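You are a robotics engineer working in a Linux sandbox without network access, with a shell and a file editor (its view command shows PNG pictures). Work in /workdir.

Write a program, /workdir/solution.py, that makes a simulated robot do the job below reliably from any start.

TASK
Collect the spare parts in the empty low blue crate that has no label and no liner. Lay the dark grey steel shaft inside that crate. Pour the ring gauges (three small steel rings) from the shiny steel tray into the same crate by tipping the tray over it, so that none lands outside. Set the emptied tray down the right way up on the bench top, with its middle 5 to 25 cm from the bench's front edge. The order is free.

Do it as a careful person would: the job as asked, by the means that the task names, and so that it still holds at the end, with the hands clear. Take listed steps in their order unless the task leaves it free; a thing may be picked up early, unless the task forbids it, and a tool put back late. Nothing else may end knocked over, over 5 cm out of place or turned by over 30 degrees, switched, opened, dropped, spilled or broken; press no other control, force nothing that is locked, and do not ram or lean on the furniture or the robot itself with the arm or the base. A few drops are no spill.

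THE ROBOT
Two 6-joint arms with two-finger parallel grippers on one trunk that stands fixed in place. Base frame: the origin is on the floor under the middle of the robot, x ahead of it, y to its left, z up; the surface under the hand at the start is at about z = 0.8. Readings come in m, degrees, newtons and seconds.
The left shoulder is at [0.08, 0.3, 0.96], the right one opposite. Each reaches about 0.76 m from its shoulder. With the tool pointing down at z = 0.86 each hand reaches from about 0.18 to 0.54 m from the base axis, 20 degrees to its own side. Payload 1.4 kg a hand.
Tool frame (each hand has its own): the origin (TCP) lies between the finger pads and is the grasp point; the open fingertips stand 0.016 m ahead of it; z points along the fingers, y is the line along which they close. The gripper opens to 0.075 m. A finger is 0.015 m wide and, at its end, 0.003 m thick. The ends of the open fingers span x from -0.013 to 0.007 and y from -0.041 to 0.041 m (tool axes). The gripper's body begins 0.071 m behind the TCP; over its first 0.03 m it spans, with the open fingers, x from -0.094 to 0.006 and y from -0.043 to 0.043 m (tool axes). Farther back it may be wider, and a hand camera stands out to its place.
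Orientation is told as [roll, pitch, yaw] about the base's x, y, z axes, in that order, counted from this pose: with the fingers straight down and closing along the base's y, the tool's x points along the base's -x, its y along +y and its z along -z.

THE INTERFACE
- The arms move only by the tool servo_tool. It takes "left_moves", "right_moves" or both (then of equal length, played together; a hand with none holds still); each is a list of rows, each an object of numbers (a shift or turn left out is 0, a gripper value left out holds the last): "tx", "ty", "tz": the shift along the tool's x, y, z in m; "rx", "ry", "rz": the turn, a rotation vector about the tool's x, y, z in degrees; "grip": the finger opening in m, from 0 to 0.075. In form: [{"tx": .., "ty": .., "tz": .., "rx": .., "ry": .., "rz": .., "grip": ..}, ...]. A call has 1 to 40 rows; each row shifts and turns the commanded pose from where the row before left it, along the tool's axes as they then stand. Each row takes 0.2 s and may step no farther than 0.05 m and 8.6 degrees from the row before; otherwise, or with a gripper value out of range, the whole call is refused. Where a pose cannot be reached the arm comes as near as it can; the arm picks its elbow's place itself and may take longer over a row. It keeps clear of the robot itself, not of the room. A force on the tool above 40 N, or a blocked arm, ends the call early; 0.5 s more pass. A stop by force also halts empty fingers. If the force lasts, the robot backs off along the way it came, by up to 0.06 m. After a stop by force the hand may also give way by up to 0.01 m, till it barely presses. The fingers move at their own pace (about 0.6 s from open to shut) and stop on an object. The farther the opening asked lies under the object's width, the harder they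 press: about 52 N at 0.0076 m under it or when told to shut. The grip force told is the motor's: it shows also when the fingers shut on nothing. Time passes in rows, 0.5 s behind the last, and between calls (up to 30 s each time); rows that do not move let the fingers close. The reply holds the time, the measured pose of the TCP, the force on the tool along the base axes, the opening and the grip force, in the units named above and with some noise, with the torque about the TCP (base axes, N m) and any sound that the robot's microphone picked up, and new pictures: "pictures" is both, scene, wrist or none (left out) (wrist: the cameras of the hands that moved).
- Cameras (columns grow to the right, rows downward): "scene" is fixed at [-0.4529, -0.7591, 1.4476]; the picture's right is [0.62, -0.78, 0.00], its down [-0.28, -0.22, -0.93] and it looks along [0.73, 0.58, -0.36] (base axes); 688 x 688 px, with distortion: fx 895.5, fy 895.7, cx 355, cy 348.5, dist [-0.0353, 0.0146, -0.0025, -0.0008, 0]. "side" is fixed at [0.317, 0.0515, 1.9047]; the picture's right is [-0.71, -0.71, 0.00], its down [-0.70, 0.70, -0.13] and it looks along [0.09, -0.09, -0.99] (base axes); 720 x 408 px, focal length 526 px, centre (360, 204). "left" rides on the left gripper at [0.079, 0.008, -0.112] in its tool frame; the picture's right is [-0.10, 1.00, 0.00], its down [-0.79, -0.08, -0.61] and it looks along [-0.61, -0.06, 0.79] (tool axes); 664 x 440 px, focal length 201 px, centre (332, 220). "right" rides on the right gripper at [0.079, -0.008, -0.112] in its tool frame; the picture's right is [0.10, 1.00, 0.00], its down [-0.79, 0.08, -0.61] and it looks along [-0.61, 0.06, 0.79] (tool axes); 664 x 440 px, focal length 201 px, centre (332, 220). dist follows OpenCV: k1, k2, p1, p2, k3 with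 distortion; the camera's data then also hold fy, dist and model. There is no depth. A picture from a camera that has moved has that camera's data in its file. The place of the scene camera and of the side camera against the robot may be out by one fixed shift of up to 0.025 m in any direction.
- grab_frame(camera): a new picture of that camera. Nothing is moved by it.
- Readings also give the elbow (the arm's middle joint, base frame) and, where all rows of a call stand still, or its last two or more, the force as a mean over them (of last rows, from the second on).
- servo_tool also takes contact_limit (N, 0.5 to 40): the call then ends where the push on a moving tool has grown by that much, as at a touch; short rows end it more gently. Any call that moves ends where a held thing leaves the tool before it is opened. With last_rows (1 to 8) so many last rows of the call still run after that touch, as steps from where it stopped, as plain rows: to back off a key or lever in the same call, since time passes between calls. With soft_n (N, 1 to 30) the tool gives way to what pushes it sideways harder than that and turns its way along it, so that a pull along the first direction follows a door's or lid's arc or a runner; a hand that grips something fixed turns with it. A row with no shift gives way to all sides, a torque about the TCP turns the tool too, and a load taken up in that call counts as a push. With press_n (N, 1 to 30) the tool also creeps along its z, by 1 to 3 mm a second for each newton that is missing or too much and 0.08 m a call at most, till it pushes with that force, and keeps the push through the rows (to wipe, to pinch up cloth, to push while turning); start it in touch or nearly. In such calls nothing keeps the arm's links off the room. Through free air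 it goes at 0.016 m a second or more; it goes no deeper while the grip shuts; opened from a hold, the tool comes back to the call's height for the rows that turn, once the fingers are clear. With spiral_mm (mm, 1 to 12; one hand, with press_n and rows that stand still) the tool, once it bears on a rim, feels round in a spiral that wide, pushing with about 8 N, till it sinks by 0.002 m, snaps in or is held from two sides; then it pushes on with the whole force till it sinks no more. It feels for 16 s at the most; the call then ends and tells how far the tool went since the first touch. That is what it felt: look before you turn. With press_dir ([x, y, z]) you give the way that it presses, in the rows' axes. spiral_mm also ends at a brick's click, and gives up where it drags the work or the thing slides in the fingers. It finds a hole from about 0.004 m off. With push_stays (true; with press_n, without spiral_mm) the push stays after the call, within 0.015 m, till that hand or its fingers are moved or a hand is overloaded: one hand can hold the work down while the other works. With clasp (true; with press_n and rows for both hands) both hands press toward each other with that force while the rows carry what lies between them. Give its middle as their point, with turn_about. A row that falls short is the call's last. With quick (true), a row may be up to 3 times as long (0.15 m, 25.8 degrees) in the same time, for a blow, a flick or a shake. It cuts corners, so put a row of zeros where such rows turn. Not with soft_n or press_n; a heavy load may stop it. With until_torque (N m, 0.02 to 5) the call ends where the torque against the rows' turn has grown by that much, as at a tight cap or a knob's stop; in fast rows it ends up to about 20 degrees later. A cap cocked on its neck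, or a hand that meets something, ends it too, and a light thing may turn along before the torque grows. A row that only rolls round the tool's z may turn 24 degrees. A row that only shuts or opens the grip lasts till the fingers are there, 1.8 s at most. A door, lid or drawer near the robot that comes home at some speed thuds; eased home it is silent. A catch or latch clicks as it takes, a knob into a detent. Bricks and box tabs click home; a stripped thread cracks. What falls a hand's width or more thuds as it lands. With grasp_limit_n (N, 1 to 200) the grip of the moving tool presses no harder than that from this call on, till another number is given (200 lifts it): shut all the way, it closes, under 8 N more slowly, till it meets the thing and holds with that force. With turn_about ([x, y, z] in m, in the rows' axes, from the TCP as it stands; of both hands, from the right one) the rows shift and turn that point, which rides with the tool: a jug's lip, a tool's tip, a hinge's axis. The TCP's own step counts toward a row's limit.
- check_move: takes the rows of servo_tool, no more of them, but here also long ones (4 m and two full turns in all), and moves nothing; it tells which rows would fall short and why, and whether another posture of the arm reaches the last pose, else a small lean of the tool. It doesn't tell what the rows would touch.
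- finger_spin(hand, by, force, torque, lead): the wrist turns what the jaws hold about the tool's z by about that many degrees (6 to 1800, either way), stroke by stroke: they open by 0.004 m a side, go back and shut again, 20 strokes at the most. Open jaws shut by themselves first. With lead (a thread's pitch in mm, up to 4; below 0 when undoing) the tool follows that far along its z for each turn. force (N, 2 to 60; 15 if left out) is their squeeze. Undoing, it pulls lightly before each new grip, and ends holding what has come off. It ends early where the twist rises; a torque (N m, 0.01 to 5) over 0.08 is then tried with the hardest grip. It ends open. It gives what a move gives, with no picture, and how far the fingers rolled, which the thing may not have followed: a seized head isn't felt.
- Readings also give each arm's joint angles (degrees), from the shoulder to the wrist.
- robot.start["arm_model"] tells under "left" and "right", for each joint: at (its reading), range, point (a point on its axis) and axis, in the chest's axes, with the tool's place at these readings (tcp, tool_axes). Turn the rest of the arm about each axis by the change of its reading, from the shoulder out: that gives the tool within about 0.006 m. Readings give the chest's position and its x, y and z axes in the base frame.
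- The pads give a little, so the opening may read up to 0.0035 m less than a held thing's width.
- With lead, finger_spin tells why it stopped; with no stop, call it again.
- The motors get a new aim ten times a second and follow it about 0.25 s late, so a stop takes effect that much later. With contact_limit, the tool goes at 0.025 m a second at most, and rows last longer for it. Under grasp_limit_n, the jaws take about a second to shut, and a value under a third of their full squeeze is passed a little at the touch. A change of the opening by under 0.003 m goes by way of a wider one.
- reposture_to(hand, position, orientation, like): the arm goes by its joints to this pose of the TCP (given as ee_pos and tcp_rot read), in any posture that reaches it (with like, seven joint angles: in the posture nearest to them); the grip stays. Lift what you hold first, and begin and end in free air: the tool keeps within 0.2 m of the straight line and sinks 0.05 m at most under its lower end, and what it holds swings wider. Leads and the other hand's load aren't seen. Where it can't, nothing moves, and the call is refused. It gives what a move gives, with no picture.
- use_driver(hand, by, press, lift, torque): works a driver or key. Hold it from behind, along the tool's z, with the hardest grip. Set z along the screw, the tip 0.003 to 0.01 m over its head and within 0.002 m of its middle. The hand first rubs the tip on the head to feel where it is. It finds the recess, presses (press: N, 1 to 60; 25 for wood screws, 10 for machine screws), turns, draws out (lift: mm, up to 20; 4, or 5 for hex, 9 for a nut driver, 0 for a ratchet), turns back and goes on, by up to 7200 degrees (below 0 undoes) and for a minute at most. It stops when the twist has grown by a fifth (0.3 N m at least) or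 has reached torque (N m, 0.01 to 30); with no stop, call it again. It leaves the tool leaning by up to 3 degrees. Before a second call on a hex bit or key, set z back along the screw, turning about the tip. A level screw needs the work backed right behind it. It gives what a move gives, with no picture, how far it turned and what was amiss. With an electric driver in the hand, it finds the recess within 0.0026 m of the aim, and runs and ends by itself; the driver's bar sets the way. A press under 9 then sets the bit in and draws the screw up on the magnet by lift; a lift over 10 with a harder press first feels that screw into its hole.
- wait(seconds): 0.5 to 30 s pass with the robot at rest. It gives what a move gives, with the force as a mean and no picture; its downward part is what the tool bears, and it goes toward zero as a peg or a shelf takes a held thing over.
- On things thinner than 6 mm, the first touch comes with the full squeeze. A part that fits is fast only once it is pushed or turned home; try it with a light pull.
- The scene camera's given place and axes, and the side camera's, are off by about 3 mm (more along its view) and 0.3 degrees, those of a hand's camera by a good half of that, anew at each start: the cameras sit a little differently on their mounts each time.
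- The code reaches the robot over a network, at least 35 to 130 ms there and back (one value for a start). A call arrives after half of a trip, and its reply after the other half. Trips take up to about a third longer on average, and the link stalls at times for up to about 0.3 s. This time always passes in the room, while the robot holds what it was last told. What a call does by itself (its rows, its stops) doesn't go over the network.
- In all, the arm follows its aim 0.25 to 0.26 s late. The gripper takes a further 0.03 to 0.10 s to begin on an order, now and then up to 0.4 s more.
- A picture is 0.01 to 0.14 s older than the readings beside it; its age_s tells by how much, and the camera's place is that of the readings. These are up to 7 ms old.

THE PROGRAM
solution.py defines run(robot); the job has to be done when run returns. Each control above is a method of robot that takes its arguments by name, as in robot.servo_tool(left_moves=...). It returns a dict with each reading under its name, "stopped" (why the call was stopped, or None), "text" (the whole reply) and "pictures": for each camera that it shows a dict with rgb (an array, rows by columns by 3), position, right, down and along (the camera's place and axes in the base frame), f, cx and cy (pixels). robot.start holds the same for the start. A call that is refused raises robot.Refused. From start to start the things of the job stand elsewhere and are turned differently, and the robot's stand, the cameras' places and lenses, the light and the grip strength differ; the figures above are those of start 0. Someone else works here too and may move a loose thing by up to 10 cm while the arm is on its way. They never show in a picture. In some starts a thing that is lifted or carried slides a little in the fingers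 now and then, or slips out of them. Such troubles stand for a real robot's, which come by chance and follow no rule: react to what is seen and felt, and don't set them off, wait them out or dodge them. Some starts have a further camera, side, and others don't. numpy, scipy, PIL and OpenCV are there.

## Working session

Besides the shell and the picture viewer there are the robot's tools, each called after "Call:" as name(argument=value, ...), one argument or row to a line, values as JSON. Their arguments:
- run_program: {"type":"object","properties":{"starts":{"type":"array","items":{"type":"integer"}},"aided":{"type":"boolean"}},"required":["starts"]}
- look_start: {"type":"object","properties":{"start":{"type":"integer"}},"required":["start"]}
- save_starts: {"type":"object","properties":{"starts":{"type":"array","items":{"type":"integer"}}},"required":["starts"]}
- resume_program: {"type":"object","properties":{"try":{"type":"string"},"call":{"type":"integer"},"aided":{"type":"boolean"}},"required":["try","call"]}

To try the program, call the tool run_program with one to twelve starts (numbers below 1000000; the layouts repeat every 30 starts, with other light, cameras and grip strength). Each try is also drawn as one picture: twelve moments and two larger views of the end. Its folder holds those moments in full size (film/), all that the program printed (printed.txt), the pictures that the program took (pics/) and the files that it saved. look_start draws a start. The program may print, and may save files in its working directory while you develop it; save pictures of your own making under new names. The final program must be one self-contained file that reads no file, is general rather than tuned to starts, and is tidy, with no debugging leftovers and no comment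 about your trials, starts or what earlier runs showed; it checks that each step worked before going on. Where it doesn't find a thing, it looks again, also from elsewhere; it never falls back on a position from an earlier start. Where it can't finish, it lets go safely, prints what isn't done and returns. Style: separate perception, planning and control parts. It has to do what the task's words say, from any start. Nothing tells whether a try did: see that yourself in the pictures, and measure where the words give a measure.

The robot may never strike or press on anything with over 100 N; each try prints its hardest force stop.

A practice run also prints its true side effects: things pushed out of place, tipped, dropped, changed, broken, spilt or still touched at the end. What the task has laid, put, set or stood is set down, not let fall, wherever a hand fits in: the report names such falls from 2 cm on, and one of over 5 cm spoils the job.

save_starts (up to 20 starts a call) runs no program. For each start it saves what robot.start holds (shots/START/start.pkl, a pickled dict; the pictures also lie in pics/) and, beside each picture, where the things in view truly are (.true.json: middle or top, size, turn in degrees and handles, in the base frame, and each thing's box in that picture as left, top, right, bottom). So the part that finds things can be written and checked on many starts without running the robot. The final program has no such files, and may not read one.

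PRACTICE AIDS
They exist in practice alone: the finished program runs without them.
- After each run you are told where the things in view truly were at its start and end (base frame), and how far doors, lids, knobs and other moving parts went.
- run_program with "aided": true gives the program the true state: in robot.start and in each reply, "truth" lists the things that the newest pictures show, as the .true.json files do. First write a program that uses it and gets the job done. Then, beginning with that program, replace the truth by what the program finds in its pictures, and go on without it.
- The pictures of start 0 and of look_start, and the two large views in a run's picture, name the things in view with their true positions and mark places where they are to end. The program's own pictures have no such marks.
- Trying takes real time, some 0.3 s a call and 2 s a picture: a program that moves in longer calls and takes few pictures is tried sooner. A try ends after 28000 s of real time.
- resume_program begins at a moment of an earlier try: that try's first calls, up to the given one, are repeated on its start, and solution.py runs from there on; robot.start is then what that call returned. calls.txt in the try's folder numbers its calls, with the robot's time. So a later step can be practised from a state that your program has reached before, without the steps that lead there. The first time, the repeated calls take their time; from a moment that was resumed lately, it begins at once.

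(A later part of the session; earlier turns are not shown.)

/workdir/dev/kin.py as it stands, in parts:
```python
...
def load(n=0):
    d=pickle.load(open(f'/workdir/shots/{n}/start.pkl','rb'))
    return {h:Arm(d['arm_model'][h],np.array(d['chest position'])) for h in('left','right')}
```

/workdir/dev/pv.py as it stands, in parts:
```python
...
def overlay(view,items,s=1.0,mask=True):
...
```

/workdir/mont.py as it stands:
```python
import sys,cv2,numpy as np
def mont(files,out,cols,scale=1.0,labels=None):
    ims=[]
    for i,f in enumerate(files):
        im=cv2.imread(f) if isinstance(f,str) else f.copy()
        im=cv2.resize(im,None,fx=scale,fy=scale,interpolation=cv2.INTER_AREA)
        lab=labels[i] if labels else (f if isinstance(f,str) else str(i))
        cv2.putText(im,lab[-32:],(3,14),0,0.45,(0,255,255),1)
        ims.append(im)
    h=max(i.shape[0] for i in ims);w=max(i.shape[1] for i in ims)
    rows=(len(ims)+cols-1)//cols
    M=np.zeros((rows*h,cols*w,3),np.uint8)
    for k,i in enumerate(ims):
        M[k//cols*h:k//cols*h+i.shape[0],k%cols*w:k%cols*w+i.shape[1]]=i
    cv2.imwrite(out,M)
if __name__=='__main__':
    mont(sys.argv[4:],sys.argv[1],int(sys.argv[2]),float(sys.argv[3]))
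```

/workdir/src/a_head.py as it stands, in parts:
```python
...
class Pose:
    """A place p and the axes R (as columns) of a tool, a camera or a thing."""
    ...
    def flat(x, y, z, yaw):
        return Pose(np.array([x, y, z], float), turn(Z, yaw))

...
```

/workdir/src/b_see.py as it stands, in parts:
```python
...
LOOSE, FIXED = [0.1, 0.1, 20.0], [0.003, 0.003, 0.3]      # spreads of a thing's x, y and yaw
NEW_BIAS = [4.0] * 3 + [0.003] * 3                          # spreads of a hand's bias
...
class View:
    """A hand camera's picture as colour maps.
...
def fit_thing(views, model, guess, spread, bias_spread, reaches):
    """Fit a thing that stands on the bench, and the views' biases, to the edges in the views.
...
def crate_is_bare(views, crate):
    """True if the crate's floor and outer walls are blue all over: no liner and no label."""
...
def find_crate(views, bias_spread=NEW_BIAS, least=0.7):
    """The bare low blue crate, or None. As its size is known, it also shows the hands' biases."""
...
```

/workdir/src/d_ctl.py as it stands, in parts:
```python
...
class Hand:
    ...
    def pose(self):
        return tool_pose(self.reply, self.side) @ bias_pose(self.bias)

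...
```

```bash
cd /workdir && cat src/c_plan.py src/d_ctl.py
```

```text
# ======================================================================================
# Planning
# ======================================================================================

JOINT_LIMITS = np.array([[-148, 173], [-88, 118], [2, 175], [-88, 88], [2, 178], [-118, 118.0]])
UPPER_ARM, FOREARM, WRIST_LINK, SHOULDER_OUT, ELBOW_OFFSET = 0.264, 0.2522, 0.074, 0.02, 13.76
WRIST_IN_TOOL = np.array([-0.0437, 0.0, -0.1664])
SHAFT_OPENING, WALL_OPENING = 0.036, 0.04
SHAFT_POINTS = box_corners(np.linspace(-SHAFT_LENGTH / 2, SHAFT_LENGTH / 2, 17), (0,), (0,))
TRAY_POINTS = np.vstack([outline(size, 0, 0.018)[0] + share * TRAY_HEIGHT * Z
                         for size, share in ((TRAY_RIM, 1), (TRAY_WALLS, 0.5), (TRAY_WALLS, 0))])
SAFE_TILTS, POURING_TILTS = (45, 60, 72), (84, 94, 102, 108, 114, 120, 125)    # rings leave past upright
VIEWPOINTS = ((0.32, 0.21, 1.05, 16, 0), (0.44, 0.15, 1.0, 2, 0), (0.31, 0.38, 1.05, 16, -12))   # x, y, z, lean, yaw
TRAY_SAG = 10.0                        # how far the wrist gives under the tray with the tool level


def arm_base(side):
    return np.array([0.06, 0.3 * SIDES[side], 0.96])


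def arm_joints(side, p, R):
    """Inverse kinematics for one pose or many: the joint angles, and the reach that is left."""
    sign = SIDES[side]
    wrist = p + R @ WRIST_IN_TOOL - arm_base(side)
    swing = np.arctan2(wrist[..., 1], wrist[..., 0])
    outward = np.stack([np.cos(swing), np.sin(swing), 0 * swing], -1)
    lateral = np.cross(Z, outward)
    x, z = R[..., 0], R[..., 2]
    dip = (np.arctan2((z * outward).sum(-1), z[..., 2]) + 0.4 * np.pi) % (2 * np.pi) - 0.4 * np.pi
    x_unrolled = np.cos(dip)[..., None] * outward - np.sin(dip)[..., None] * Z
    roll = np.arctan2((x * np.cross(z, x_unrolled)).sum(-1), (x * x_unrolled).sum(-1))
    out = np.hypot(wrist[..., 0], wrist[..., 1]) - SHOULDER_OUT - WRIST_LINK * np.sin(dip)
    up = wrist[..., 2] - WRIST_LINK * np.cos(dip)
    span = np.hypot(out, up)
    bend = np.arccos(np.clip((span ** 2 - UPPER_ARM ** 2 - FOREARM ** 2) / (2 * UPPER_ARM * FOREARM), -1, 1))
    shoulder = np.arctan2(out, up) - np.arctan2(FOREARM * np.sin(bend), UPPER_ARM + FOREARM * np.cos(bend))
    elbow = bend + np.radians(ELBOW_OFFSET)
    sideways = np.pi / 2 + sign * np.arcsin(np.clip((z * lateral).sum(-1), -1, 1))
    joints = np.stack([-sign * swing, shoulder, elbow, dip - shoulder - elbow, sideways, -sign * roll], -1)
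    return np.degrees(joints), UPPER_ARM + FOREARM - span


def arm_pose(side, joints):
    """Forward kinematics."""
    sign = SIDES[side]
    swing, shoulder, elbow, wrist, sideways, roll = joints
    plane = turn(Z, -sign * swing)
    links = ((UPPER_ARM, shoulder), (FOREARM, shoulder + elbow - ELBOW_OFFSET),
             (WRIST_LINK, shoulder + elbow + wrist))
    place = SHOULDER_OUT * X + sum(length * turn(Y, angle) @ Z for length, angle in links)
    axes = plane @ turn(Y, links[2][1]) @ turn(X, -sign * (sideways - 90)) @ turn(Z, -sign * roll)
    return Pose(arm_base(side) + plane @ place - axes @ WRIST_IN_TOOL, axes)


def hand_points(opening):
    """Points on the outside of the fingers, the gripper's body, its camera and the wrist."""
    parts = []
    for share in np.linspace(0, 1, 6):
        half = opening / 2 + 0.003 + 0.019 * share
        parts.append(box_corners(np.linspace(-0.013 - 0.081 * share ** 1.5, 0.007, 4), (-half, half),
                                 (FINGER_TIP - 0.087 * share,)))
    parts.append(box_corners(np.linspace(-0.094, 0.006, 6), np.linspace(-0.045, 0.045, 5), (-0.071, -0.1)))
    parts.append(box_corners((0.03, 0.06, 0.08, 0.1), (-0.025, 0, 0.025), (-0.1, -0.135)))
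    parts.append(box_corners((-0.08, -0.008), (-0.035, 0.035), (-0.13, -0.16, -0.19, -0.22, -0.26)))
    return np.vstack(parts)


def motor_points(side, p, R):
    """Points round the motor that stands out from the wrist and does not roll with the tool."""
    joints = arm_joints(side, p, R)[0]
    angles = np.stack([-SIDES[side] * joints[..., 0], joints[..., 1:4].sum(-1)], -1)
    motor = box_corners((-0.06, -0.105), (-0.03, 0.03), (-0.03, 0.03))
    return riding(p + R @ WRIST_IN_TOOL, Rotation.from_euler("ZY", angles, degrees=True).as_matrix(), motor)


def riding(p, R, points):
    return np.einsum("...ij,kj->...ki", R, points) + p[..., None, :]


def loaded_points(held, points):
    """Points on the shut hand and on the thing that it holds."""
    return np.vstack([hand_points(0.005), held.to_world(points)])


class Planner:
    """Plans true poses of one hand."""

    def __init__(self, side, bias, scene):
        self.side, self.scene, self.to_read = side, scene, bias_pose(bias).inverse()

    def joints(self, p, R):
        return arm_joints(self.side, p + R @ self.to_read.p, R @ self.to_read.R)

    def strain(self, p, R, sag=0.0):
        """Zero for poses well within reach, and growing beyond. sag is the wrist's under a level load."""
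        joints, reach = self.joints(p, R)
        joints[..., 3] -= sag * np.hypot(R[..., 0, 2], R[..., 1, 2])
        spare = np.minimum(joints - JOINT_LIMITS[:, 0], JOINT_LIMITS[:, 1] - joints).min(-1)
        return np.maximum(0.012 - reach, 0) + 0.004 * np.maximum(3 - spare, 0)

    def crowding(self, p, R, points, margin, hollow=False):
        """How far points that ride on the tool come within the margin of the crate or the clutter."""
        if self.scene is None:
            return np.zeros(len(p))
        world = riding(p, R, points)
        near_crate = margin - self.scene.crate_gap(world, hollow).min(-1)
        near_clutter = 0.03 - self.scene.clutter_gap(np.hstack([world, motor_points(self.side, p, R)])).min(-1)
        return np.maximum(near_crate, 0) + 0.5 * np.maximum(near_clutter, 0)

    def eased(self, pose, points, margin, sag=0.0, back=0.35, inward=None):
        """The nearest pose, drawn in toward the arm's base or raised, that is in reach and clear."""
        inward = (arm_base(self.side) - pose.p) * [1, 1, 0] if inward is None else inward
        draw, rise, _ = box_corners(np.arange(0, back + 1e-6, 0.01), np.arange(0, 0.26, 0.01), (0,)).T
        p = pose.p + draw[:, None] * inward / np.linalg.norm(inward) + rise[:, None] * Z
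        R = np.broadcast_to(pose.R, (len(p), 3, 3))
        strain, crowding = self.strain(p, R, sag), self.crowding(p, R, points, margin)
        best = np.argmin(np.hypot(draw, rise) + 60 * strain + 15 * crowding)
        if strain[best] > 0.015 or crowding[best] > margin:
            raise Setback(f"there is no free way for the {self.side} hand")
        return Pose(p[best], pose.R)

    def route(self, start, goal, points, margin, sag=0.0):
        """Waypoints from near the start to the goal, each eased; the tool rolls the way that the wrist can."""
        ends = [self.joints(pose.p, pose.R)[0] for pose in (start, goal)]
        count = int(max(np.linalg.norm(goal.p - start.p) / 0.06, abs(ends[1] - ends[0])[3:].max() / 20)) + 1
        path = []
        for share in np.arange(1, count) / count:
            axes = arm_pose(self.side, ends[0] + share * (ends[1] - ends[0])).R @ self.to_read.R.T
            path.append(self.eased(Pose(start.p + share * (goal.p - start.p), axes), points, margin, sag))
        return path + [goal]

    def cheapest(self, poses, costs, points, margin, above):
        """The index and cost of the best of the poses, which must be in reach a little above as well."""
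        p, R = np.array([pose.p for pose in poses]), np.array([pose.R for pose in poses])
        strain = self.strain(p, R) + 0.2 * self.strain(p + above * Z, R)
        total = costs + 6000 * strain + 3000 * self.crowding(p, R, points, margin, hollow=True)
        total[self.strain(p, R) > 0.008] = np.inf
        return int(np.argmin(total)), total.min()

    # ---- the shaft

    def shaft_grasp(self, shaft):
        """The tool's pose on the shaft's middle, with the fingertips down on the surface; or None."""
        tips = box_corners((-0.013, 0.007), (-0.008, 0.008), (FINGER_TIP,))
        poses, costs = [], []
        for flip in (0, 180):
            for lean in range(-20, 31, 10):
                for roll in range(-30, 31, 5):
                    axes = shaft.R @ turn(Z, flip) @ turn(X, roll) @ turn(Y, -lean) @ DOWN
                    lowest = ((tips - [-0.003, 0, 0]) @ axes.T)[:, 2].min()
                    depth = (lowest + SHAFT_RADIUS) / axes[2, 2]
                    poses.append(Pose(shaft.p - axes @ [-0.003, 0, depth], axes))
                    costs.append(0.6 * abs(lean) + abs(roll) + 0.05 * abs(wrap(shaft.yaw + flip)))
        best, cost = self.cheapest(poses, np.array(costs), hand_points(SHAFT_OPENING), 0.012, 0.09)
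        return poses[best] if np.isfinite(cost) else None

    def shaft_place(self, held, start):
        """The tool's pose for laying the shaft along the crate's near side; held is the shaft in the tool."""
        crate, poses, costs = self.scene.crate, [], []
        level = held.inverse()
        for x in np.linspace(-0.06, 0.06, 7):
            for y in (-0.02, 0, 0.02):
                for yaw in (-100, -90, -80, 80, 90, 100):
                    for roll in range(-40, 41, 10):
                        shaft = crate @ Pose(np.array([x, y, CRATE_FLOOR + SHAFT_RADIUS]), turn(Z, yaw) @ turn(X, roll))
                        poses.append(shaft @ level)
                        slant = np.degrees(np.arcsin(abs(poses[-1].R[2, 1])))
                        costs.append(300 * shaft.p[0] + 200 * abs(y) + slant + 0.3 * abs(abs(yaw) - 90))
        points = np.vstack([hand_points(SHAFT_OPENING), held.to_world(SHAFT_POINTS)])
        rolls = [self.joints(pose.p, pose.R)[0][5] for pose in (start, *poses)]
        costs = np.array(costs) + 0.1 * abs(np.array(rolls[1:]) - rolls[0])
        best, cost = self.cheapest(poses, costs, points, 0.025, 0.09)
        return poses[best] if np.isfinite(cost) else None

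    # ---- the tray

    def tray_grasp(self, tray):
        """The tray's pose with its far end along x, and the tool's pose on one of its long walls; or None.

        The tool leans back toward the robot as far as the reach allows: the wrist then has that
        much more travel left for tipping.
        """
        options, costs = [], []
        for flip in (0, 180):
            turned = tray @ Pose.flat(0, 0, 0, flip)
            for wall in (-1, 1):
                for along in (-0.03, -0.045):
                    for lean in range(-16, 21, 2):
                        axes = turn(Y, -lean) @ DOWN
                        tips = box_corners((-0.013, 0.007), (0,), (FINGER_TIP,)) @ axes.T
                        place = [along, wall * TRAY_WALLS[1] / 2, TRAY_FLOOR + 0.002 - tips[:, 2].min()]
                        options.append((turned, turned @ Pose(np.array(place), axes)))
                        costs.append(lean - 5 * wall * SIDES[self.side] + 0.1 * abs(turned.yaw) + 400 * abs(along))
        poses = [tool for _, tool in options]
        best, cost = self.cheapest(poses, np.array(costs), hand_points(WALL_OPENING), 0.012, 0.035)
        return options[best] if np.isfinite(cost) else None

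    def tray_hover(self, tray, grasp):
        """The tool's pose with the open fingers just over the wall that they are to take."""
        return self.eased(grasp.shifted(0.06 * Z), hand_points(WALL_OPENING), 0.01, inward=-tray.R[:, 0])

    def lifting_path(self, tray, held):
        """Tool poses that raise the tray off the bench, its far end a little ahead."""
        points = loaded_points(held, TRAY_POINTS)
        heel = Pose.flat(-TRAY_WALLS[0] / 2, 0, 0, 0)
        poses = [tray @ heel @ Pose(rise * Z, turn(Y, -tilt)) @ heel.inverse() @ held.inverse()
                 for rise, tilt in ((0.02, 0), (0.045, 4), (0.075, 10), (0.1, 17))]
        return poses[:1] + [self.eased(pose, points, 0.015, TRAY_SAG, inward=-tray.R[:, 0]) for pose in poses[1:]]

    def tipped(self, held, lip, tilt):
        """The tool's pose that holds the tray's near lip at a place, tipped in the arm's own plane."""
        ray = lip - arm_base(self.side)
        sideways = held.inverse().p[1] / np.hypot(*ray[:2])
        axes = turn(Z, np.degrees(np.arctan2(ray[1], ray[0]) + np.arcsin(sideways))) @ turn(Y, -tilt)
        return Pose(lip - axes @ [-TRAY_RIM[0] / 2, 0, TRAY_HEIGHT], axes) @ held.inverse()

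    def tipping_path(self, held):
        """Tool poses that tip the tray with its lip low and well inside the crate: up to and past upright."""
        points, options = loaded_points(held, TRAY_POINTS), []
        for x, y, z in box_corners((0, 0.025, 0.05), (-0.05, 0, 0.05, 0.1), (CRATE_HEIGHT + 0.02,)):
            lip = self.scene.crate.to_world([x, -y * SIDES[self.side], z])
            with suppress(Setback):
                pose = self.eased(self.tipped(held, lip, 114), points, 0.025, TRAY_SAG, back=0)
                upright = self.tipped(held, lip, POURING_TILTS[0])
                options.append(((pose @ held).p[2] + 0.15 * abs(y) - 0.3 * x + 3 * self.strain(upright.p, upright.R), lip))
        lip = required(min(options, key=lambda option: option[0], default=None), "the crate is out of reach")[1]
        return ([self.eased(self.tipped(held, lip, tilt), points, 0.025, TRAY_SAG) for tilt in SAFE_TILTS],
                [self.eased(self.tipped(held, lip, tilt), points, 0.025, TRAY_SAG, back=0.02) for tilt in POURING_TILTS])

    def tray_place(self, held):
        """The tool's pose for standing the tray on bare mat, its middle about 15 cm from the edge; or None."""
        edge, poses, costs = self.scene.edge, [], []
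        outward = np.cross(Z, edge.inward) * SIDES[self.side]
        foot = np.vstack([outline(TRAY_RIM * share, 0, 0.02)[0] for share in (1, 0.5)])
        for depth in (0.12, 0.14, 0.16, 0.18):
            for offset in np.arange(0.02, 0.71, 0.02):
                for yaw in range(-90, 91, 15):
                    tray = Pose((edge.offset + depth) * edge.inward + offset * outward + BENCH_Z * Z, turn(Z, yaw))
                    ground = tray.to_world(foot)
                    room = min(self.scene.clutter.distance(ground, False).min(), edge.depth(ground).min() + 0.015,
                               outside_by(self.scene.crate.to_local(ground), CRATE_RIM).min() - 0.01)
                    if room > 0.005:
                        poses.append(tray @ held.inverse())
                        costs.append(1500 * max(0.04 - room, 0) + 200 * abs(depth - 0.15) + 0.1 * abs(yaw)
                                     + 40 * offset)
        if not poses:
            return None
        best, cost = self.cheapest(poses, np.array(costs), hand_points(WALL_OPENING), 0.015, 0.06)
        return poses[best] if np.isfinite(cost) else None


def survey_pose(side, viewpoint):
    """A tool pose from which the hand's camera overlooks the bench."""
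    x, y, z, lean, yaw = viewpoint
    return Pose(np.array([x, y * SIDES[side], z]), turn(Z, yaw * SIDES[side]) @ turn(Y, -lean) @ DOWN)


# ======================================================================================
# Control
# ======================================================================================

ATTEMPTS = 4
MOST_ROWS = 40


class Hand:
    """Moves one hand through true poses, making up for its bias and for the give of its joints."""

    def __init__(self, robot, side):
        self.robot, self.side, self.reply = robot, side, robot.start
        self.bias = np.zeros(6)
        self.aim = tool_pose(self.reply, side)         # the pose that the robot was last told
        self.give = np.zeros(6)                        # joint angles reached, less those told
        self.trail = []                                # the poses passed since a thing was taken

    @property
    def pose(self):
        return tool_pose(self.reply, self.side) @ bias_pose(self.bias)

    @property
    def opening(self):
        return self.reply[self.side + "_opening"]

    @property
    def holding(self):
        return bool(self.trail) and self.opening > 0.001

    def _joints(self, pose):
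        return arm_joints(self.side, pose.p, pose.R)[0]

    def _aim_for(self, pose):
        """What to tell the robot so that the hand truly comes to the pose."""
        joints = self._joints(pose @ bias_pose(self.bias).inverse()) - self.give
        joints = np.clip(joints, JOINT_LIMITS[:, 0] + 1, JOINT_LIMITS[:, 1] - 1)
        joints[2] = max(joints[2], ELBOW_OFFSET + 12)
        return arm_pose(self.side, joints)

    def _rows(self, path, step, angle):
        """Rows that lead through the poses, each within the step and the angle."""
        rows = []
        for pose in path:
            start, self.aim = self.aim, self._aim_for(pose)
            whole = start.inverse() @ self.aim
            count = int(np.ceil(max(np.linalg.norm(whole.p) / step, np.linalg.norm(turn_vector(whole.R)) / angle, 1)))
            for k in range(count):
                move = start.blend(self.aim, k / count).inverse() @ start.blend(self.aim, (k + 1) / count)
                values = map(float, [*move.p, *turn_vector(move.R)])
                rows.append(dict(zip(("tx", "ty", "tz", "rx", "ry", "rz"), values)))
        return rows

    def _send(self, rows, **options):
        for begin in range(0, len(rows), MOST_ROWS):
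            try:
                self.reply = self.robot.servo_tool(**{self.side + "_moves": rows[begin:begin + MOST_ROWS]}, **options)
            except self.robot.Refused as refusal:
                raise Setback(f"a move was refused: {refusal}") from refusal
            trouble = self.reply["stopped"] or first(t for t in ("out of reach", "leant on") if t in self.reply["text"])
            if trouble:
                raise Setback(f"a move of the {self.side} hand ended badly ({trouble})")
            if self.trail and not self.holding:
                raise Setback(f"the {self.side} hand has lost what it held")

    def _arrive(self, pose):
        """Check that a move through free air has come to its pose, and note the joints' give there."""
        if np.linalg.norm(self.pose.p - pose.p) > (0.06 if self.trail else 0.028):
            raise Setback(f"something holds up the {self.side} hand")
        self.give = self._joints(tool_pose(self.reply, self.side)) - self._joints(self.aim)

    def move(self, path, step=0.04, angle=8.0, opening=None):
        rows = self._rows(path, step, angle)
        if opening is not None:
            rows[0]["grip"] = opening
        self._send(rows)
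        self._arrive(path[-1])

    def settle(self, pose, within=0.004):
        for _ in range(3):
            if np.linalg.norm(self.pose.p - pose.p) < within:
                break
            self.move([pose], 0.015, 4.0)

    def carry(self, path, step=0.02, angle=4.0):
        """Go through the poses one by one, so that the give follows the changing load."""
        for pose in path:
            self.move([pose], step, angle)
            self.trail.append(pose)

    def there_and_back(self, out, back):
        """Go out slowly, rest a second and come back, all in one call.

        With a load held far out, the joints give so much that a call ending there counts as blocked.
        """
        self._send(self._rows(out, 0.04, 4.5) + [{}] * 5 + self._rows(back, 0.045, 8.0))
        self._arrive(back[-1])

    def touch_down(self, place, depth):
        """Aim a little under the place, so that fingers or held thing come to bear on what is there."""
        self._send(self._rows([place.shifted(-depth * Z)], 0.007, 4.0))
        if self.pose.p[2] > place.p[2] + 0.018:
            raise Setback(f"the {self.side} hand comes to rest too high")

    def take(self, thinnest, thickest, name):
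        """Shut the fingers, and check by their opening that they hold the named thing."""
        self._send([{"grip": 0.0}, {}, {}])
        if not thinnest < self.opening < thickest:
            raise Setback(f"the fingers missed the {name}")
        self.trail = [self.pose]

    def set_down(self, place, opening):
        """Lower the held thing until the surface bears it, and let go."""
        self.give = np.zeros(6)
        self.touch_down(place, 0.01)
        self.release(opening)

    def release(self, opening):
        self.trail = []
        self._send([{"grip": opening}, {}, {}])

    def look(self):
        self._send([{}], pictures="wrist")
        return View(self.reply, self.side, self.bias)

    def steady(self):
        """After a stop it is unknown what pose the robot aims at: tell it outright to stay where it is."""
        self.reply = self.robot.wait(seconds=0.5)
        if not self.holding:
            self.trail, self.give = [], np.zeros(6)
        self.aim = self._aim_for(self.pose)
        angles = Rotation.from_matrix(self.aim.R @ DOWN.T).as_euler("xyz", degrees=True)
        for _ in range(2):
            with suppress(self.robot.Refused):
                self.reply = self.robot.reposture_to(hand=self.side, position=self.aim.p.tolist(),
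                                                     orientation=angles.tolist(),
                                                     like=self.reply[self.side + "_joint angles"])
                if not self.reply["stopped"]:
                    return
        self.aim = tool_pose(self.reply, self.side)

    def _insist(self, action, *arguments):
        try:
            action(*arguments)
        except Setback:
            self.steady()

    def recover(self):
        """After a setback: take what is still held back the way it came, and let go of it there."""
        self.steady()
        for pose in self.trail[:0:-1]:
            if self.holding:
                self._insist(self.move, [pose], 0.02, 4.0)
        if self.holding:
            self._insist(self.set_down, self.trail[0], SHAFT_OPENING)
        if self.holding or 0.001 < self.opening < 0.025:
            self._insist(self.release, SHAFT_OPENING)
```

```bash
cd /workdir && cat src/e_job.py; cat dev/trace.py; cat dev/pv.py; cat dev/s15.py; cat dev/sim.py
```

```text
class Job:
    """The job's steps. Each starts from a fresh survey and raises Setback where a check fails."""

    def __init__(self, robot):
        self.hands = {side: Hand(robot, side) for side in SIDES}
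        self.scene = None
        self.shaft_laid = self.tray_tipped = self.tray_stood = False      # by a hand, not by a fall

    # ---- looking and getting about

    def planner(self, hand):
        return Planner(hand.side, hand.bias, self.scene)

    def travel(self, hand, goal, opening):
        """Take an empty hand to the goal, clear of what is known to stand on the bench."""
        hand.move(self.planner(hand).route(hand.pose, goal, hand_points(opening), 0.04), opening=opening)

    def withdraw(self, hand):
        """Raise an empty hand from among the things on the bench."""
        if hand.pose.p[2] < BENCH_Z + 0.13:
            goal = Pose(np.r_[hand.pose.p[:2], BENCH_Z + 0.14], hand.pose.R)
            hand.move([self.planner(hand).eased(goal, hand_points(hand.opening), 0.01)], 0.02)

    def look(self, hand):
        """A view whose camera pose is corrected by the crate, where the crate shows."""
        view = hand.look()
        if confirm_crate(view, self.scene.crate):
            hand.bias = view.bias
        return view

    def survey(self):
        """Look over the bench afresh, from further viewpoints as long as something is not found."""
        scene = Scene()
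        for viewpoint in VIEWPOINTS:
            for hand in self.hands.values():
                self.withdraw(hand)
                self.travel(hand, survey_pose(hand.side, viewpoint), 0.0)
            views = {side: hand.look() for side, hand in self.hands.items()}
            scene.add(**views)
            for side, hand in self.hands.items():
                hand.bias = views[side].bias
            self.scene = scene if scene.crate else self.scene
            if scene.tray and scene.shaft and (scene.rings == RING_COUNT or not self.tray_tipped):
                return
        required(scene.crate, "the empty blue crate is not found")

    def crate_has_moved(self, busy):
        """Have the free hand check the crate's place, and keep the new one if it has changed."""
        watcher = next(hand for hand in self.hands.values() if hand is not busy)
        crate = required(refind_crate(watcher.look(), self.scene.crate), "the crate is out of sight")
        if crate.near(self.scene.crate, 0.015, 4):
            return False
        self.scene.crate = crate
        return True

    # ---- the shaft

    def take_shaft(self, hand):
        """Grip the shaft at its middle and lift it; returns its pose in the tool."""
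        shaft = self.scene.shaft
        for _ in range(ATTEMPTS):
            planner = self.planner(hand)
            grasp = required(planner.shaft_grasp(shaft), "the shaft is out of reach")
            held = grasp.inverse() @ shaft
            hover = planner.eased(grasp.shifted(-0.07 * grasp.R[:, 2]), hand_points(SHAFT_OPENING), 0.01)
            self.travel(hand, hover, SHAFT_OPENING)
            before, shaft = shaft, required(self.scene.shaft_in(self.look(hand), shaft), "the shaft has gone")
            shaft = shaft.facing_like(before)
            if shaft.near(before, 0.02, 8):
                break
        else:
            raise Setback("the shaft does not stay in place")
        grasp = shaft @ held.inverse()
        near = grasp.shifted(-0.025 * grasp.R[:, 2])
        hand.move([near], 0.015)
        hand.settle(near)
        hand.touch_down(grasp, 0.004)
        hand.take(0.005, 0.013, "shaft")
        hand.carry([near, planner.eased(hover.shifted(0.025 * Z), loaded_points(held, SHAFT_POINTS), 0.025)])
        return held

    def lay_shaft(self):
        hand = self.hands[side_of(required(self.scene.shaft, "the shaft is not found"))]
        self.shaft_laid = False
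        held = self.take_shaft(hand)
        points = loaded_points(held, SHAFT_POINTS)
        for _ in range(ATTEMPTS):
            planner = self.planner(hand)
            place = required(planner.shaft_place(held, hand.pose), "the crate is out of reach")
            above = planner.eased(place.shifted(0.085 * Z), points, 0.025)
            hand.carry(planner.route(hand.pose, above, points, 0.03), 0.025, 6)
            if not self.crate_has_moved(hand):
                break
        else:
            raise Setback("the crate does not stay in place")
        self.look(hand)
        near = place.shifted(0.02 * Z)
        hand.carry([near], 0.015)
        hand.settle(near)
        hand.touch_down(place, 0.012)
        hand.release(0.03)
        self.shaft_laid = True
        hand.move([near, above], 0.02)

    # ---- the tray

    def take_tray(self, hand):
        """Grip the tray by a long wall and lift it; returns its pose in the tool."""
        tray = self.scene.tray
        for _ in range(ATTEMPTS):
            planner = self.planner(hand)
            before, grasp = required(planner.tray_grasp(tray), "the tray is out of reach")
            held = grasp.inverse() @ before
            self.travel(hand, planner.tray_hover(before, grasp), WALL_OPENING)
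            tray = required(find_tray(self.look(hand), before), "the tray has gone").facing_like(before)
            if tray.near(before, 0.012, 5):
                break
        else:
            raise Setback("the tray does not stay in place")
        grasp = tray @ held.inverse()
        hand.move([grasp.shifted(0.02 * Z)], 0.015)
        hand.move([grasp], 0.008)
        hand.settle(grasp, 0.003)
        hand.take(0.001, 0.007, "tray")
        self.tray_stood = False
        lift = self.planner(hand).lifting_path(tray, held)
        hand.carry([lift[0].shifted(0.012 * Z)], 0.008)
        hand.carry(lift[1:], 0.012, 3)
        return held

    def tray_hold(self, hand, grasped, most_turn):
        """The tray's pose in the tool as the hand's camera shows it now."""
        angle = turn_in_hand(hand.look(), grasped)
        if abs(angle) > most_turn:
            raise Setback("the tray has turned in the fingers")
        return Pose(np.zeros(3), turn(Y, angle)) @ grasped

    def tip_tray(self, hand, grasped):
        """Tip the held tray over the crate until it is well past upright, and back."""
        held = self.tray_hold(hand, grasped, 12)
        for _ in range(ATTEMPTS):
            planner = self.planner(hand)
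            rising, pouring = planner.tipping_path(held)
            hand.carry(planner.route(hand.pose, rising[0], loaded_points(held, TRAY_POINTS), 0.03, TRAY_SAG))
            before, held = held, self.tray_hold(hand, grasped, 12)
            if not self.crate_has_moved(hand) and held.near(before, 0.02, 4):
                break
        else:
            raise Setback("the crate or the tray does not stay in place")
        hand.carry(rising[1:])
        pouring = [pose.shifted(0.015 * Z) for pose in pouring]        # the arm sinks as the tool comes level
        self.tray_tipped = True
        hand.there_and_back(pouring, pouring[-3::-2] + rising[:0:-1])
        hand.carry(rising[:1])

    def set_tray_down(self, hand, grasped):
        planner, held = self.planner(hand), self.tray_hold(hand, grasped, 30)
        for _ in range(ATTEMPTS):
            place = required(planner.tray_place(held), "there is no room for the tray")
            lowering = planner.lifting_path(place @ held, held)[::-1]
            route = planner.route(hand.pose, lowering[0], loaded_points(held, TRAY_POINTS), 0.03, TRAY_SAG)
            hand.carry(route, 0.03, 6)
            before, held = held, self.tray_hold(hand, grasped, 30)
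            if held.near(before, 0.02, 4):
                break
        hand.carry(lowering[1:], 0.015)
        hand.set_down(place, WALL_OPENING)
        self.tray_stood = True
        hand.move([place.shifted(0.02 * Z), planner.tray_hover(place @ held, place)], 0.02)

    def pour_rings(self):
        hand = self.hands[side_of(required(self.scene.tray, "the tray is not found"))]
        grasped = self.take_tray(hand)
        self.tip_tray(hand, grasped)
        self.set_tray_down(hand, grasped)

    def stand_tray(self):
        hand = self.hands[side_of(required(self.scene.tray, "the tray is not found"))]
        self.set_tray_down(hand, self.take_tray(hand))

    # ---- the whole

    def open_points(self):
        """What the last survey shows as not done, each with the step that does it."""
        scene, points = self.scene, {}
        inside = scene.shaft and scene.in_crate(scene.shaft.to_world(SHAFT_POINTS), 0.02).all()
        if not (inside and self.shaft_laid):
            points["the shaft is not laid in the crate"] = self.lay_shaft
        if scene.rings < RING_COUNT:
            points[f"only {scene.rings} of the {RING_COUNT} rings show in the crate"] = self.pour_rings
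        if not (scene.tray and self.tray_stood and 0.065 < scene.edge.depth(scene.tray.p) < 0.235):
            points["the tray is not set down by the bench's front edge"] = self.stand_tray
        return points

    def work(self):
        """Survey and take the next open step, until none is left; returns what is not done."""
        attempts, undone = Counter(), ["the things of the job are not found"]
        while attempts[self.survey] < ATTEMPTS:
            step = self.survey
            try:
                step()
                undone = self.open_points()
                step = first(step for step in undone.values() if attempts[step] < ATTEMPTS)
                if step is None:
                    break
                step()
            except Setback as setback:
                print(f"Setback: {setback}.")
                for hand in self.hands.values():
                    hand.recover()
            attempts[step] += 1
        return list(undone)


def run(robot):
    undone = Job(robot).work()
    print("Not done: " + "; ".join(undone) + "." if undone else "The job is done.")


import pickle, functools
LOG=[]
np.set_printoptions(precision=3,suppress=True,linewidth=170)
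def TRACE(h):
    L=h.reply;n=h.side;p=tool_pose(L,n)
    extra=[l for l in L['text'].split('\n') if not l.startswith(('left_','right_','chest','time_s','left joints','right joints')) and 'picture' not in l[:12]]
    open('trace.txt','a').write(f"t={L['time_s']:.1f} {n[0]} p={h.pose.p.round(3)} z={h.pose.R[:,2].round(2)} lag={((p.p-h.aim.p)*1e3).round().astype(int)} F={L[n+'_ft_force']} op={L[n+'_opening']} q={[round(a) for i,a in enumerate(L[n+'_joint angles']) if i!=2]} {L['stopped'] or ''} {' | '.join(extra)[:200]}\n")
    if L.get('pictures'): LOG.append((n,h.bias.copy(),L,STACK[-1],dict(STATE))); pickle.dump(LOG,open('log.pkl','wb'))
def NOTE(*a): open('trace.txt','a').write('# '+' '.join(map(str,a))+'\n')
STACK=['']; STATE={}
def SHOW(o):
    if isinstance(o,Pose): return f"{o.p.round(3)}/{o.yaw:.1f}"
    if isinstance(o,tuple): return '('+','.join(map(SHOW,o))+')'
    return str(o)
_send0=Hand._send
class _Spy:
    def __init__(s,robot,hand): s.r,s.h=robot,hand; s.start=robot.start; s.Refused=robot.Refused
    def wait(s,**k):
        s.h.reply=s.r.wait(**k); TRACE(s.h); return s.h.reply
    def reposture_to(s,**k):
        NOTE('reposture'); s.h.reply=s.r.reposture_to(**k); TRACE(s.h); return s.h.reply
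    def servo_tool(s,**k):
        s.h.reply=s.r.servo_tool(**k); TRACE(s.h); return s.h.reply
_init0=Hand.__init__
def _init(self,robot,side): _init0(self,robot,side); self.robot=_Spy(robot,self)
Hand.__init__=_init
def _wrap(owner,name,after=None,push=False):
    f=owner[name] if isinstance(owner,dict) else getattr(owner,name)
    @functools.wraps(f)
    def g(*a,**k):
        if push: NOTE('>>',name); STACK.append(name)
        try: r=f(*a,**k)
        except Setback as e:
            if push: NOTE('SETBACK in',name,e)
            raise
        finally:
            if push: STACK.pop()
        if after: after(r,*a)
        return r
    owner.__setitem__(name,g) if isinstance(owner,dict) else setattr(owner,name,g)
for _n in ('survey','take_shaft','lay_shaft','tip_tray','set_tray_down'): _wrap(Job,_n,push=True)
_wrap(Job,'take_tray',lambda r,*a:STATE.update(held=(r.p,r.R)),push=True)
_wrap(Hand,'recover',push=True)
_wrap(Scene,'add',lambda r,s,*a:(NOTE('scene crate',SHOW(s.crate),'tray',SHOW(s.tray),'shaft',SHOW(s.shaft),'rings',s.rings,'bias',[v.bias[:3].round(1) for v in s.views[-2:]]),s.crate and STATE.update(crate=(s.crate.p,s.crate.R))))
_wrap(Scene,'shaft_in',lambda r,*a:len(a)>2 and NOTE('shaft',SHOW(r)))
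_wrap(globals(),'find_tray',lambda r,*a:len(a)>1 and NOTE('tray',SHOW(r)))
_wrap(globals(),'refind_crate',lambda r,*a:NOTE('crate',SHOW(r)))
_wrap(globals(),'confirm_crate',lambda r,*a:r or NOTE('crate not confirmed'))
for _n in ('shaft_grasp','shaft_place','tray_grasp'): _wrap(Planner,_n,lambda r,*a,_n=_n:NOTE(_n,SHOW(r)))
_wrap(Planner,'tray_place',lambda r,s,h:NOTE('tray_place',SHOW(r),r and SHOW(r@h)))
_wrap(globals(),'turn_in_hand',lambda r,*a:NOTE('turn_in_hand',r))
_wrap(Hand,'_arrive',lambda r,h,p:np.linalg.norm(h.pose.p-p.p)>.015 and NOTE('miss','loaded' if h.trail else 'empty',round(1e3*np.linalg.norm(h.pose.p-p.p))))
import sys,pickle,glob,time,json
sys.path.insert(0,'/workdir')
from mont import mont
import os
for f in sorted(glob.glob('/workdir/src/[a-e]_*.py')): exec(compile(open(f).read(),f,'exec'))
np.set_printoptions(precision=3,suppress=True,linewidth=170)
def tr(r,name):
    T=r['truth']; T=T['things'] if isinstance(T,dict) else T
    t=[t for t in T if name in t['name'] and 'centre' in t]
    return t[0] if t else None
def tpose(t): return Pose.flat(*t['centre'][:2],BENCH_Z,t['yaw'])
def overlay(view,items,s=1.0,mask=True):
    im=np.ascontiguousarray(view.rgb[...,::-1]).copy()
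    if mask: im[view.maps['free']<.5]=im[view.maps['free']<.5]//2+np.uint8([60,0,60])
    im=cv2.resize(im,None,fx=s,fy=s,interpolation=cv2.INTER_CUBIC)
    for it in items:
        if callable(it[0]):
            model,pose=it; P=np.vstack([pose.to_world(e.points) for e in model(pose.to_local(view.camera().p))]); col=(0,0,255)
        else: P,col=it
        for u in (view.project(P)+.5)*s-.5:
            if abs(u).max()<5000: cv2.circle(im,tuple((u*8).astype(int)),8,col,-1,cv2.LINE_AA,3)
    return im
def TRACE(h): pass
def NOTE(*a): print("   #",*a)
from pv import *
log=pickle.load(open('/workdir/runs/009_start101/log.pkl','rb'))
V=[View(r,n,np.zeros(6)) for n,b,r,*_ in log[:2]]
s=Scene(); s.add(*V); v=V[0]
plan = Plan((0.15, -0.1), (0.8, .7), 0.001)
P=np.dstack([plan.xy,np.full(plan.xy.shape[:2],.805)])
im=cv2.remap(np.ascontiguousarray(v.rgb[...,::-1]),v.project(P).astype(np.float32),None,cv2.INTER_LINEAR)
g=np.dstack([v.sample('grey',P),v.sample('free',P)*.3,s.on_mat(plan.xy)*.4])*255
mont([im,g.astype(np.uint8)],'/workdir/v/a.png',2,.8)
# offline dry run of the planner on recorded scenes with moved things
from pv import *
import copy
SC='/workdir/dev/scenes.pkl'
if not os.path.exists(SC):
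    out={}
    for f in sorted(glob.glob('/workdir/runs/00[79]*/log.pkl')):
        n=int(f.split('start')[1].split('/')[0])
        log=pickle.load(open(f,'rb')); V=[View(r,s,np.zeros(6)) for s,b,r,*_ in log[:2]]; s=Scene(); s.add(*V); s.views=[]; out[n]=(s.__dict__,V[0].bias,V[1].bias)
    pickle.dump(out,open(SC,'wb'))
class FH(Hand):
    def __init__(s,side,bias,job):
        s.side,s.bias,s.job,s.give,s.trail=side,bias,job,np.zeros(6),[]; s.aim=survey_pose(side,VIEWPOINTS[0]); s.op=0;s.load=None
    pose=property(lambda s:s.aim@bias_pose(s.bias)); opening=property(lambda s:s.op)
    def _arrive(s,p): s.job.worst('miss',-np.linalg.norm(s.pose.p-p.p))
    def _rows(s,path,step,angle):
        s.cur=getattr(s,'cur',None) or s.aim
        return Hand._rows(s,path,step,angle)
    def _send(s,rows,**k):
        s.job.worst('rows',-len(rows)/1000)
        for r in rows:
            s.op=r.get('grip',s.op)
            if 'tx' in r: s.cur=s.cur@Pose(np.array([r['tx'],r['ty'],r['tz']]),turn([r['rx'],r['ry'],r['rz']]))
            T=s.cur@bias_pose(s.bias); P=T.to_world(hand_points(s.op)); sc=s.job.scene
            if s.trail and s.load is not None: P=np.vstack([P,(T@s.load[0]).to_world(s.load[1])]); s.job.worst('bench',(P[:,2].min()-.8) if T.p[2]>.87 else 1)
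            s.job.worst('crate',sc.crate_gap(P,True).min()); s.job.worst('clutter',sc.clutter_gap(np.vstack([P,motor_points(s.side,T.p,T.R)])).min())
    def take(s,a,b,name):
        s.op=.005; s.trail=[s.pose]; sc=s.job.scene
        s.load=(s.pose.inverse()@sc.shaft,SHAFT_POINTS) if name=='shaft' else (s.pose.inverse()@sc.tray,TRAY_POINTS)
        s.job.info.append(f"lean{np.degrees(np.arccos(-s.pose.R[2,2])):.0f}")
    def release(s,o):
        if s.side=='right': t=s.pose@s.load[0]; s.job.scene.tray=Pose.flat(*t.p[:2],.8,t.yaw); s.job.info.append(f"depth{s.job.scene.edge.depth(t.p):.2f}/{t.yaw:.0f}")
        s.trail=[]; s.op=o
    def there_and_back(s,out,back):
        lips=[s.job.scene.crate.to_local((p@s.load[0]).to_world(box_corners((-.155,.155),(0,),(.045,)))) for p in out]; lips=[l[np.argmin(l[:,2])] for l in lips]
        s.job.info.append(f"lip{lips[3].round(2)}..{lips[-1][2]:.2f}"); Hand.there_and_back(s,out,back)
    def look(s): return None
class FJ(Job):
    def __init__(s,scene,bl,br): s.scene=scene; s.hands={'left':FH('left',bl,s),'right':FH('right',br,s)}; s.w={}; s.info=[]
    def worst(s,k,v): s.w[k]=min(s.w.get(k,9),v)
    def look(s,h): return None
    def crate_has_moved(s,h): return False
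    def tray_hold(s,h,g,m): return Pose(np.zeros(3),turn(Y,s.slide))@g
    def home(s):
        for h in s.hands.values(): s.withdraw(h); s.travel(h,survey_pose(h.side,VIEWPOINTS[0]),0.)
import pv
def one(arg):
    n,seed,again=arg; d,bl,br=pickle.load(open(SC,'rb'))[n]; sc=Scene(); sc.__dict__=d; rng=np.random.default_rng(seed*1000+n)
    J=FJ(sc,bl,br); J.slide=0
    if seed:
        for name,pts in(('shaft',SHAFT_POINTS),('tray',TRAY_POINTS)):
            for _ in range(300):
                p=getattr(sc,name); q=Pose.flat(*(p.p+rng.uniform(.02,.1)*heading(rng.uniform(0,360))),p.yaw+rng.uniform(-15,15)); W=q.to_world(pts)
                if outside_by(sc.crate.to_local(W),CRATE_RIM).min()>.005 and sc.clutter.distance(W,False).min()>.003 and sc.edge.depth(q.p)>.05: setattr(sc,name,q); break
    sc.shaft_in=lambda v,e:sc.shaft; pv.find_tray=lambda v,e:sc.tray
    tag=f"{n}/{seed} s{sc.shaft.p[:2].round(2)} t{sc.tray.p[:2].round(2)}"
    for step in (J.lay_shaft,J.pour_rings)+((J.pour_rings,) if again else ()):
        try: step(); J.home()
        except Setback as e: J.info.append('!!'+str(e)); break
    return tag+' '+' '.join(J.info)+' '+' '.join(f"{k}{v*1000:.0f}" for k,v in J.w.items())
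if __name__=='__main__':
    from multiprocessing import Pool
    ns=[n for n in pickle.load(open(SC,'rb')) if n>=90 or n%30>11]
    for l in Pool(os.cpu_count()).imap(one,[(n,int(s),len(sys.argv)>2) for s in sys.argv[1].split(',') for n in ns]): print(l)
```

```bash
cd /workdir/dev && cat > s16.py <<'E'
from pv import *
log=pickle.load(open('/workdir/runs/009_start101/log.pkl','rb'))
ims=[]
for k in (0,2):
    V=[View(r,n,np.zeros(6)) for n,b,r,*_ in log[k:k+2]]
    for v in V:
        ims.append(np.ascontiguousarray(v.rgb[...,::-1]))
    if k==0:
      for v in V: ims.append(np.repeat((v.maps['blue']*255).astype(np.uint8)[...,None],3,2))
    f0=fit_thing
    def ft(*a):
        r=f0(*a); print('  fit',a[2].p,a[2].yaw,'->',r.pose.p,round(r.pose.yaw,1),r.seen,r.agreeing,round(r.share,2),crate_is_bare(a[0],r.pose),[v.bias[:3].round(1) for v in a[0]]); return r
    import pv; pv.fit_thing=ft
    print(find_crate(V)); pv.fit_thing=f0
mont(ims,'/workdir/v/a.png',2,1)
E
python3 s16.py; grep -m5 scene ../runs/009_start101/trace.txt
```

```text
  fit [0.5  0.04 0.8 ] -6.000000000000001 -> [ 0.493 -0.017  0.8  ] -7.4 327 255 0.78 False [array([ 5.4, -2.8,  5.4]), array([2.6, 4.1, 0.3])]
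  fit [0.49 0.04 0.8 ] 18.0 -> [0.487 0.012 0.8  ] 9.2 392 201 0.51 False [array([ 3.6, -0.1, -2.8]), array([ 1.5,  3.7, -0. ])]
  fit [0.5  0.03 0.8 ] -29.999999999999996 -> [ 0.503 -0.011  0.8  ] -4.8 328 271 0.83 False [array([ 4.7, -2.9,  3. ]), array([ 2.5,  3. , -0.2])]
  fit [0.49 0.02 0.8 ] 42.0 -> [0.473 0.003 0.8  ] 43.5 411 93 0.23 False [array([ 1.7, -4.3,  2.6]), array([ 2.6,  0.3, -5.1])]
None
  fit [0.53 0.03 0.8 ] 0.0 -> [0.528 0.001 0.8  ] -1.4 279 258 0.92 True [array([ 2.7, -3.1,  0.2]), array([3.1, 1. , 0.7])]
Pose(p=array([0.528, 0.001, 0.8  ]), R=array([[ 1.   ,  0.025,  0.   ],
       [-0.025,  1.   ,  0.   ],
       [ 0.   ,  0.   ,  1.   ]]))
# scene crate None tray None shaft None rings 0 0 bias []
# scene crate None tray None shaft None rings 0 0 bias []
# scene crate [ 0.52  -0.001  0.8  ]/0.1 tray [ 0.518 -0.32   0.8  ]/0.1 shaft [0.505 0.336 0.805]/-48.4 rings 0 3 bias [array([-0.4, -4.2, -0.9]), array([ 0.2,  2.6, -0.4])]
# scene crate [0.52  0.011 0.8  ]/-0.8 tray [ 0.512 -0.313  0.8  ]/0.3 shaft [ 0.455 -0.005  0.819]/79.6 rings 0 3 bias [array([ 2.3, -3.5, -0.6]), array([ 1.5,  1.9, -0.1])]
# scene crate [0.519 0.003 0.8  ]/-0.8 tray [ 0.521 -0.306  0.8  ]/-2.3 shaft [ 0.454 -0.011  0.819]/79.6 rings 0 2 bias [array([ 2.9, -3.1, -1. ]), array([ 2.5,  2. , -0.1])]
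```

View /workdir/v/a.png

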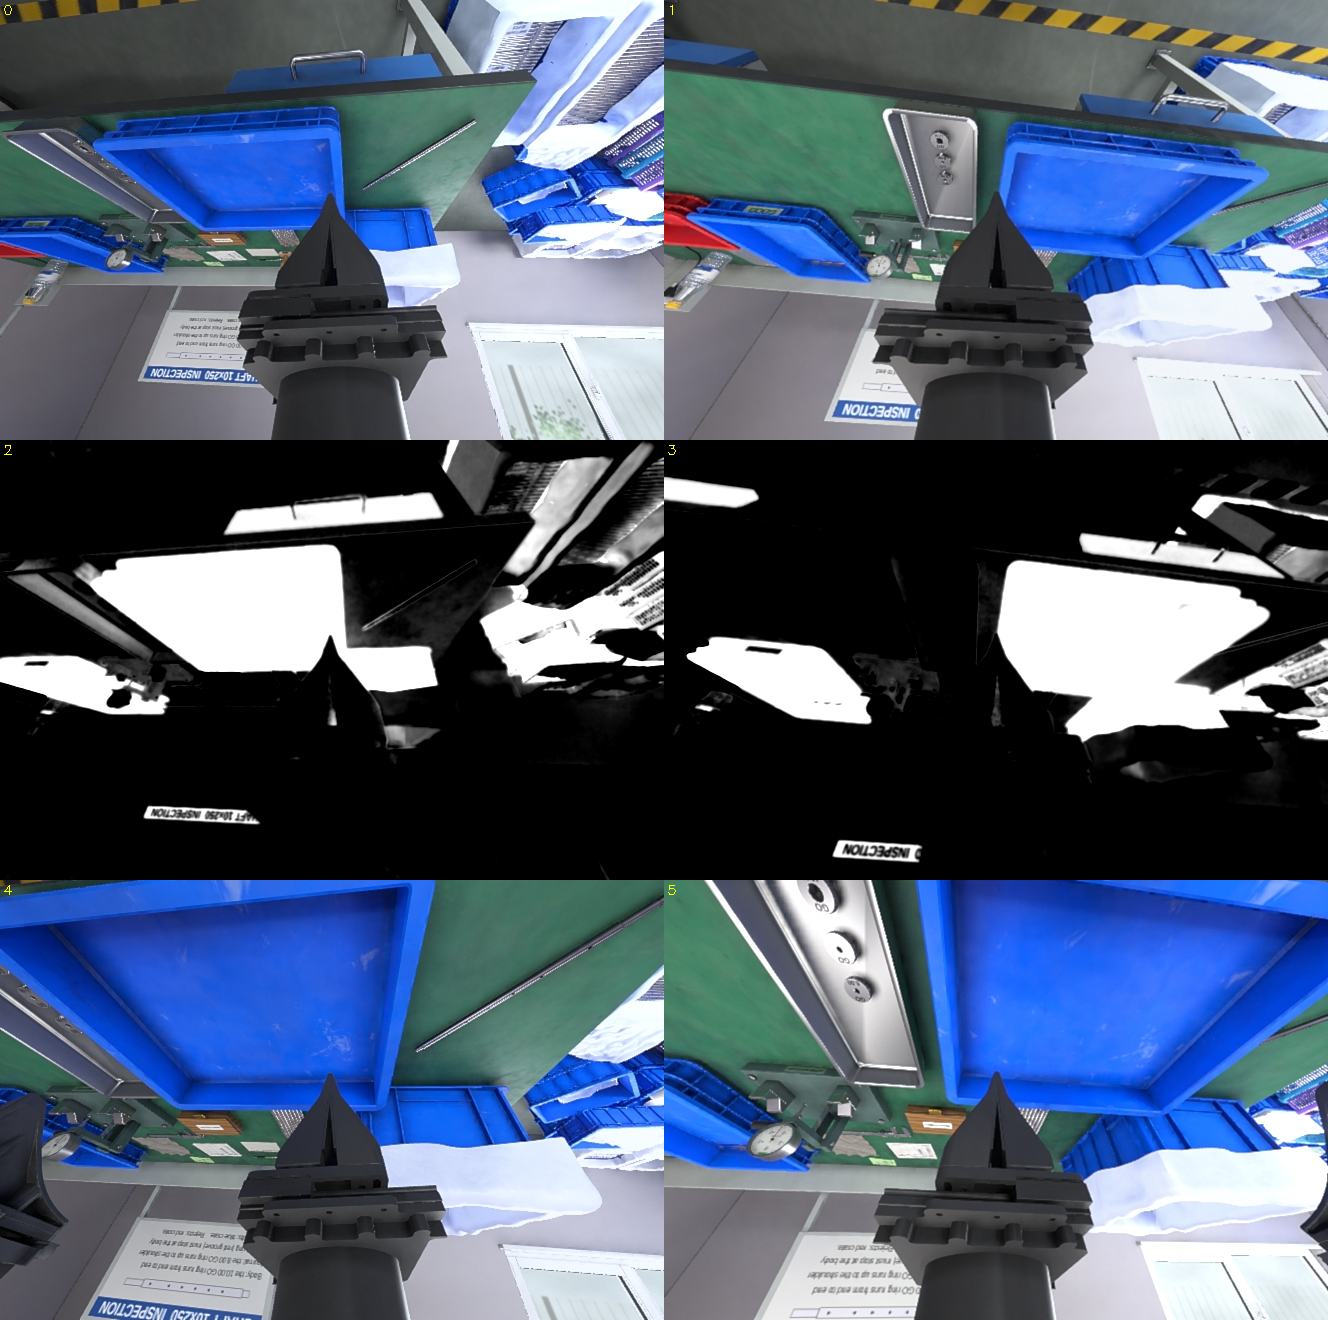

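```bash
cd /workdir/dev && cat > s17.py <<'E'
from pv import *
log=pickle.load(open('/workdir/runs/009_start101/log.pkl','rb'))
ims=[]
def mk(): return [View(r,n,np.zeros(6)) for n,b,r,*_ in log[:2]]
V=mk()
for g in [(0.5,.04,-6),(.525,0,0),(.5,0,0),(.52,.04,0),(.5,.03,-30)]:
    for v in V: v.bias=np.zeros(6)
    t=time.time()
    r=fit_thing(V,crate_edges,Pose.flat(g[0],g[1],.8,g[2]),LOOSE,NEW_BIAS,(36,24,14,8,4,3))
    print(g,r.pose.p,round(r.pose.yaw,1),r.seen,r.agreeing,round(r.share,2),crate_is_bare(V,r.pose),[v.bias.round(3) for v in V],time.time()-t)
    if g in [(.5,.03,-30),(.525,0,0)]: ims+=[overlay(v,[(crate_edges,r.pose)],2,False)[100:640,100:1300] for v in V]
mont(ims,'/workdir/v/a.png',2,.65)
E
python3 s17.py
```

```text
(0.5, 0.04, -6) [ 0.493 -0.017  0.8  ] -7.4 327 255 0.78 False [array([ 5.379, -2.803,  5.393,  0.   ,  0.   , -0.001]), array([ 2.598,  4.081,  0.275, -0.001, -0.   ,  0.   ])] 0.2980809211730957
(0.525, 0, 0) [0.52  0.002 0.8  ] -0.5 331 310 0.94 True [array([ 3.383, -3.053, -1.075, -0.   ,  0.   , -0.001]), array([ 2.094,  1.686, -0.284, -0.   , -0.   ,  0.   ])] 0.3347642421722412
(0.5, 0, 0) [0.52  0.002 0.8  ] -0.5 331 311 0.94 True [array([ 3.393, -3.038, -1.084, -0.   ,  0.   , -0.001]), array([ 2.096,  1.686, -0.292, -0.   , -0.   ,  0.   ])] 0.38512372970581055
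(0.52, 0.04, 0) [0.52  0.003 0.8  ] -0.4 331 310 0.94 True [array([ 3.302, -3.074, -1.113, -0.   ,  0.   , -0.001]), array([ 2.039,  1.649, -0.373, -0.   , -0.   ,  0.   ])] 0.3797314167022705
(0.5, 0.03, -30) [ 0.503 -0.011  0.8  ] -4.8 328 271 0.83 False [array([ 4.665, -2.897,  2.991, -0.   ,  0.   , -0.001]), array([ 2.473,  3.045, -0.239, -0.   , -0.   ,  0.   ])] 0.37613558769226074
```

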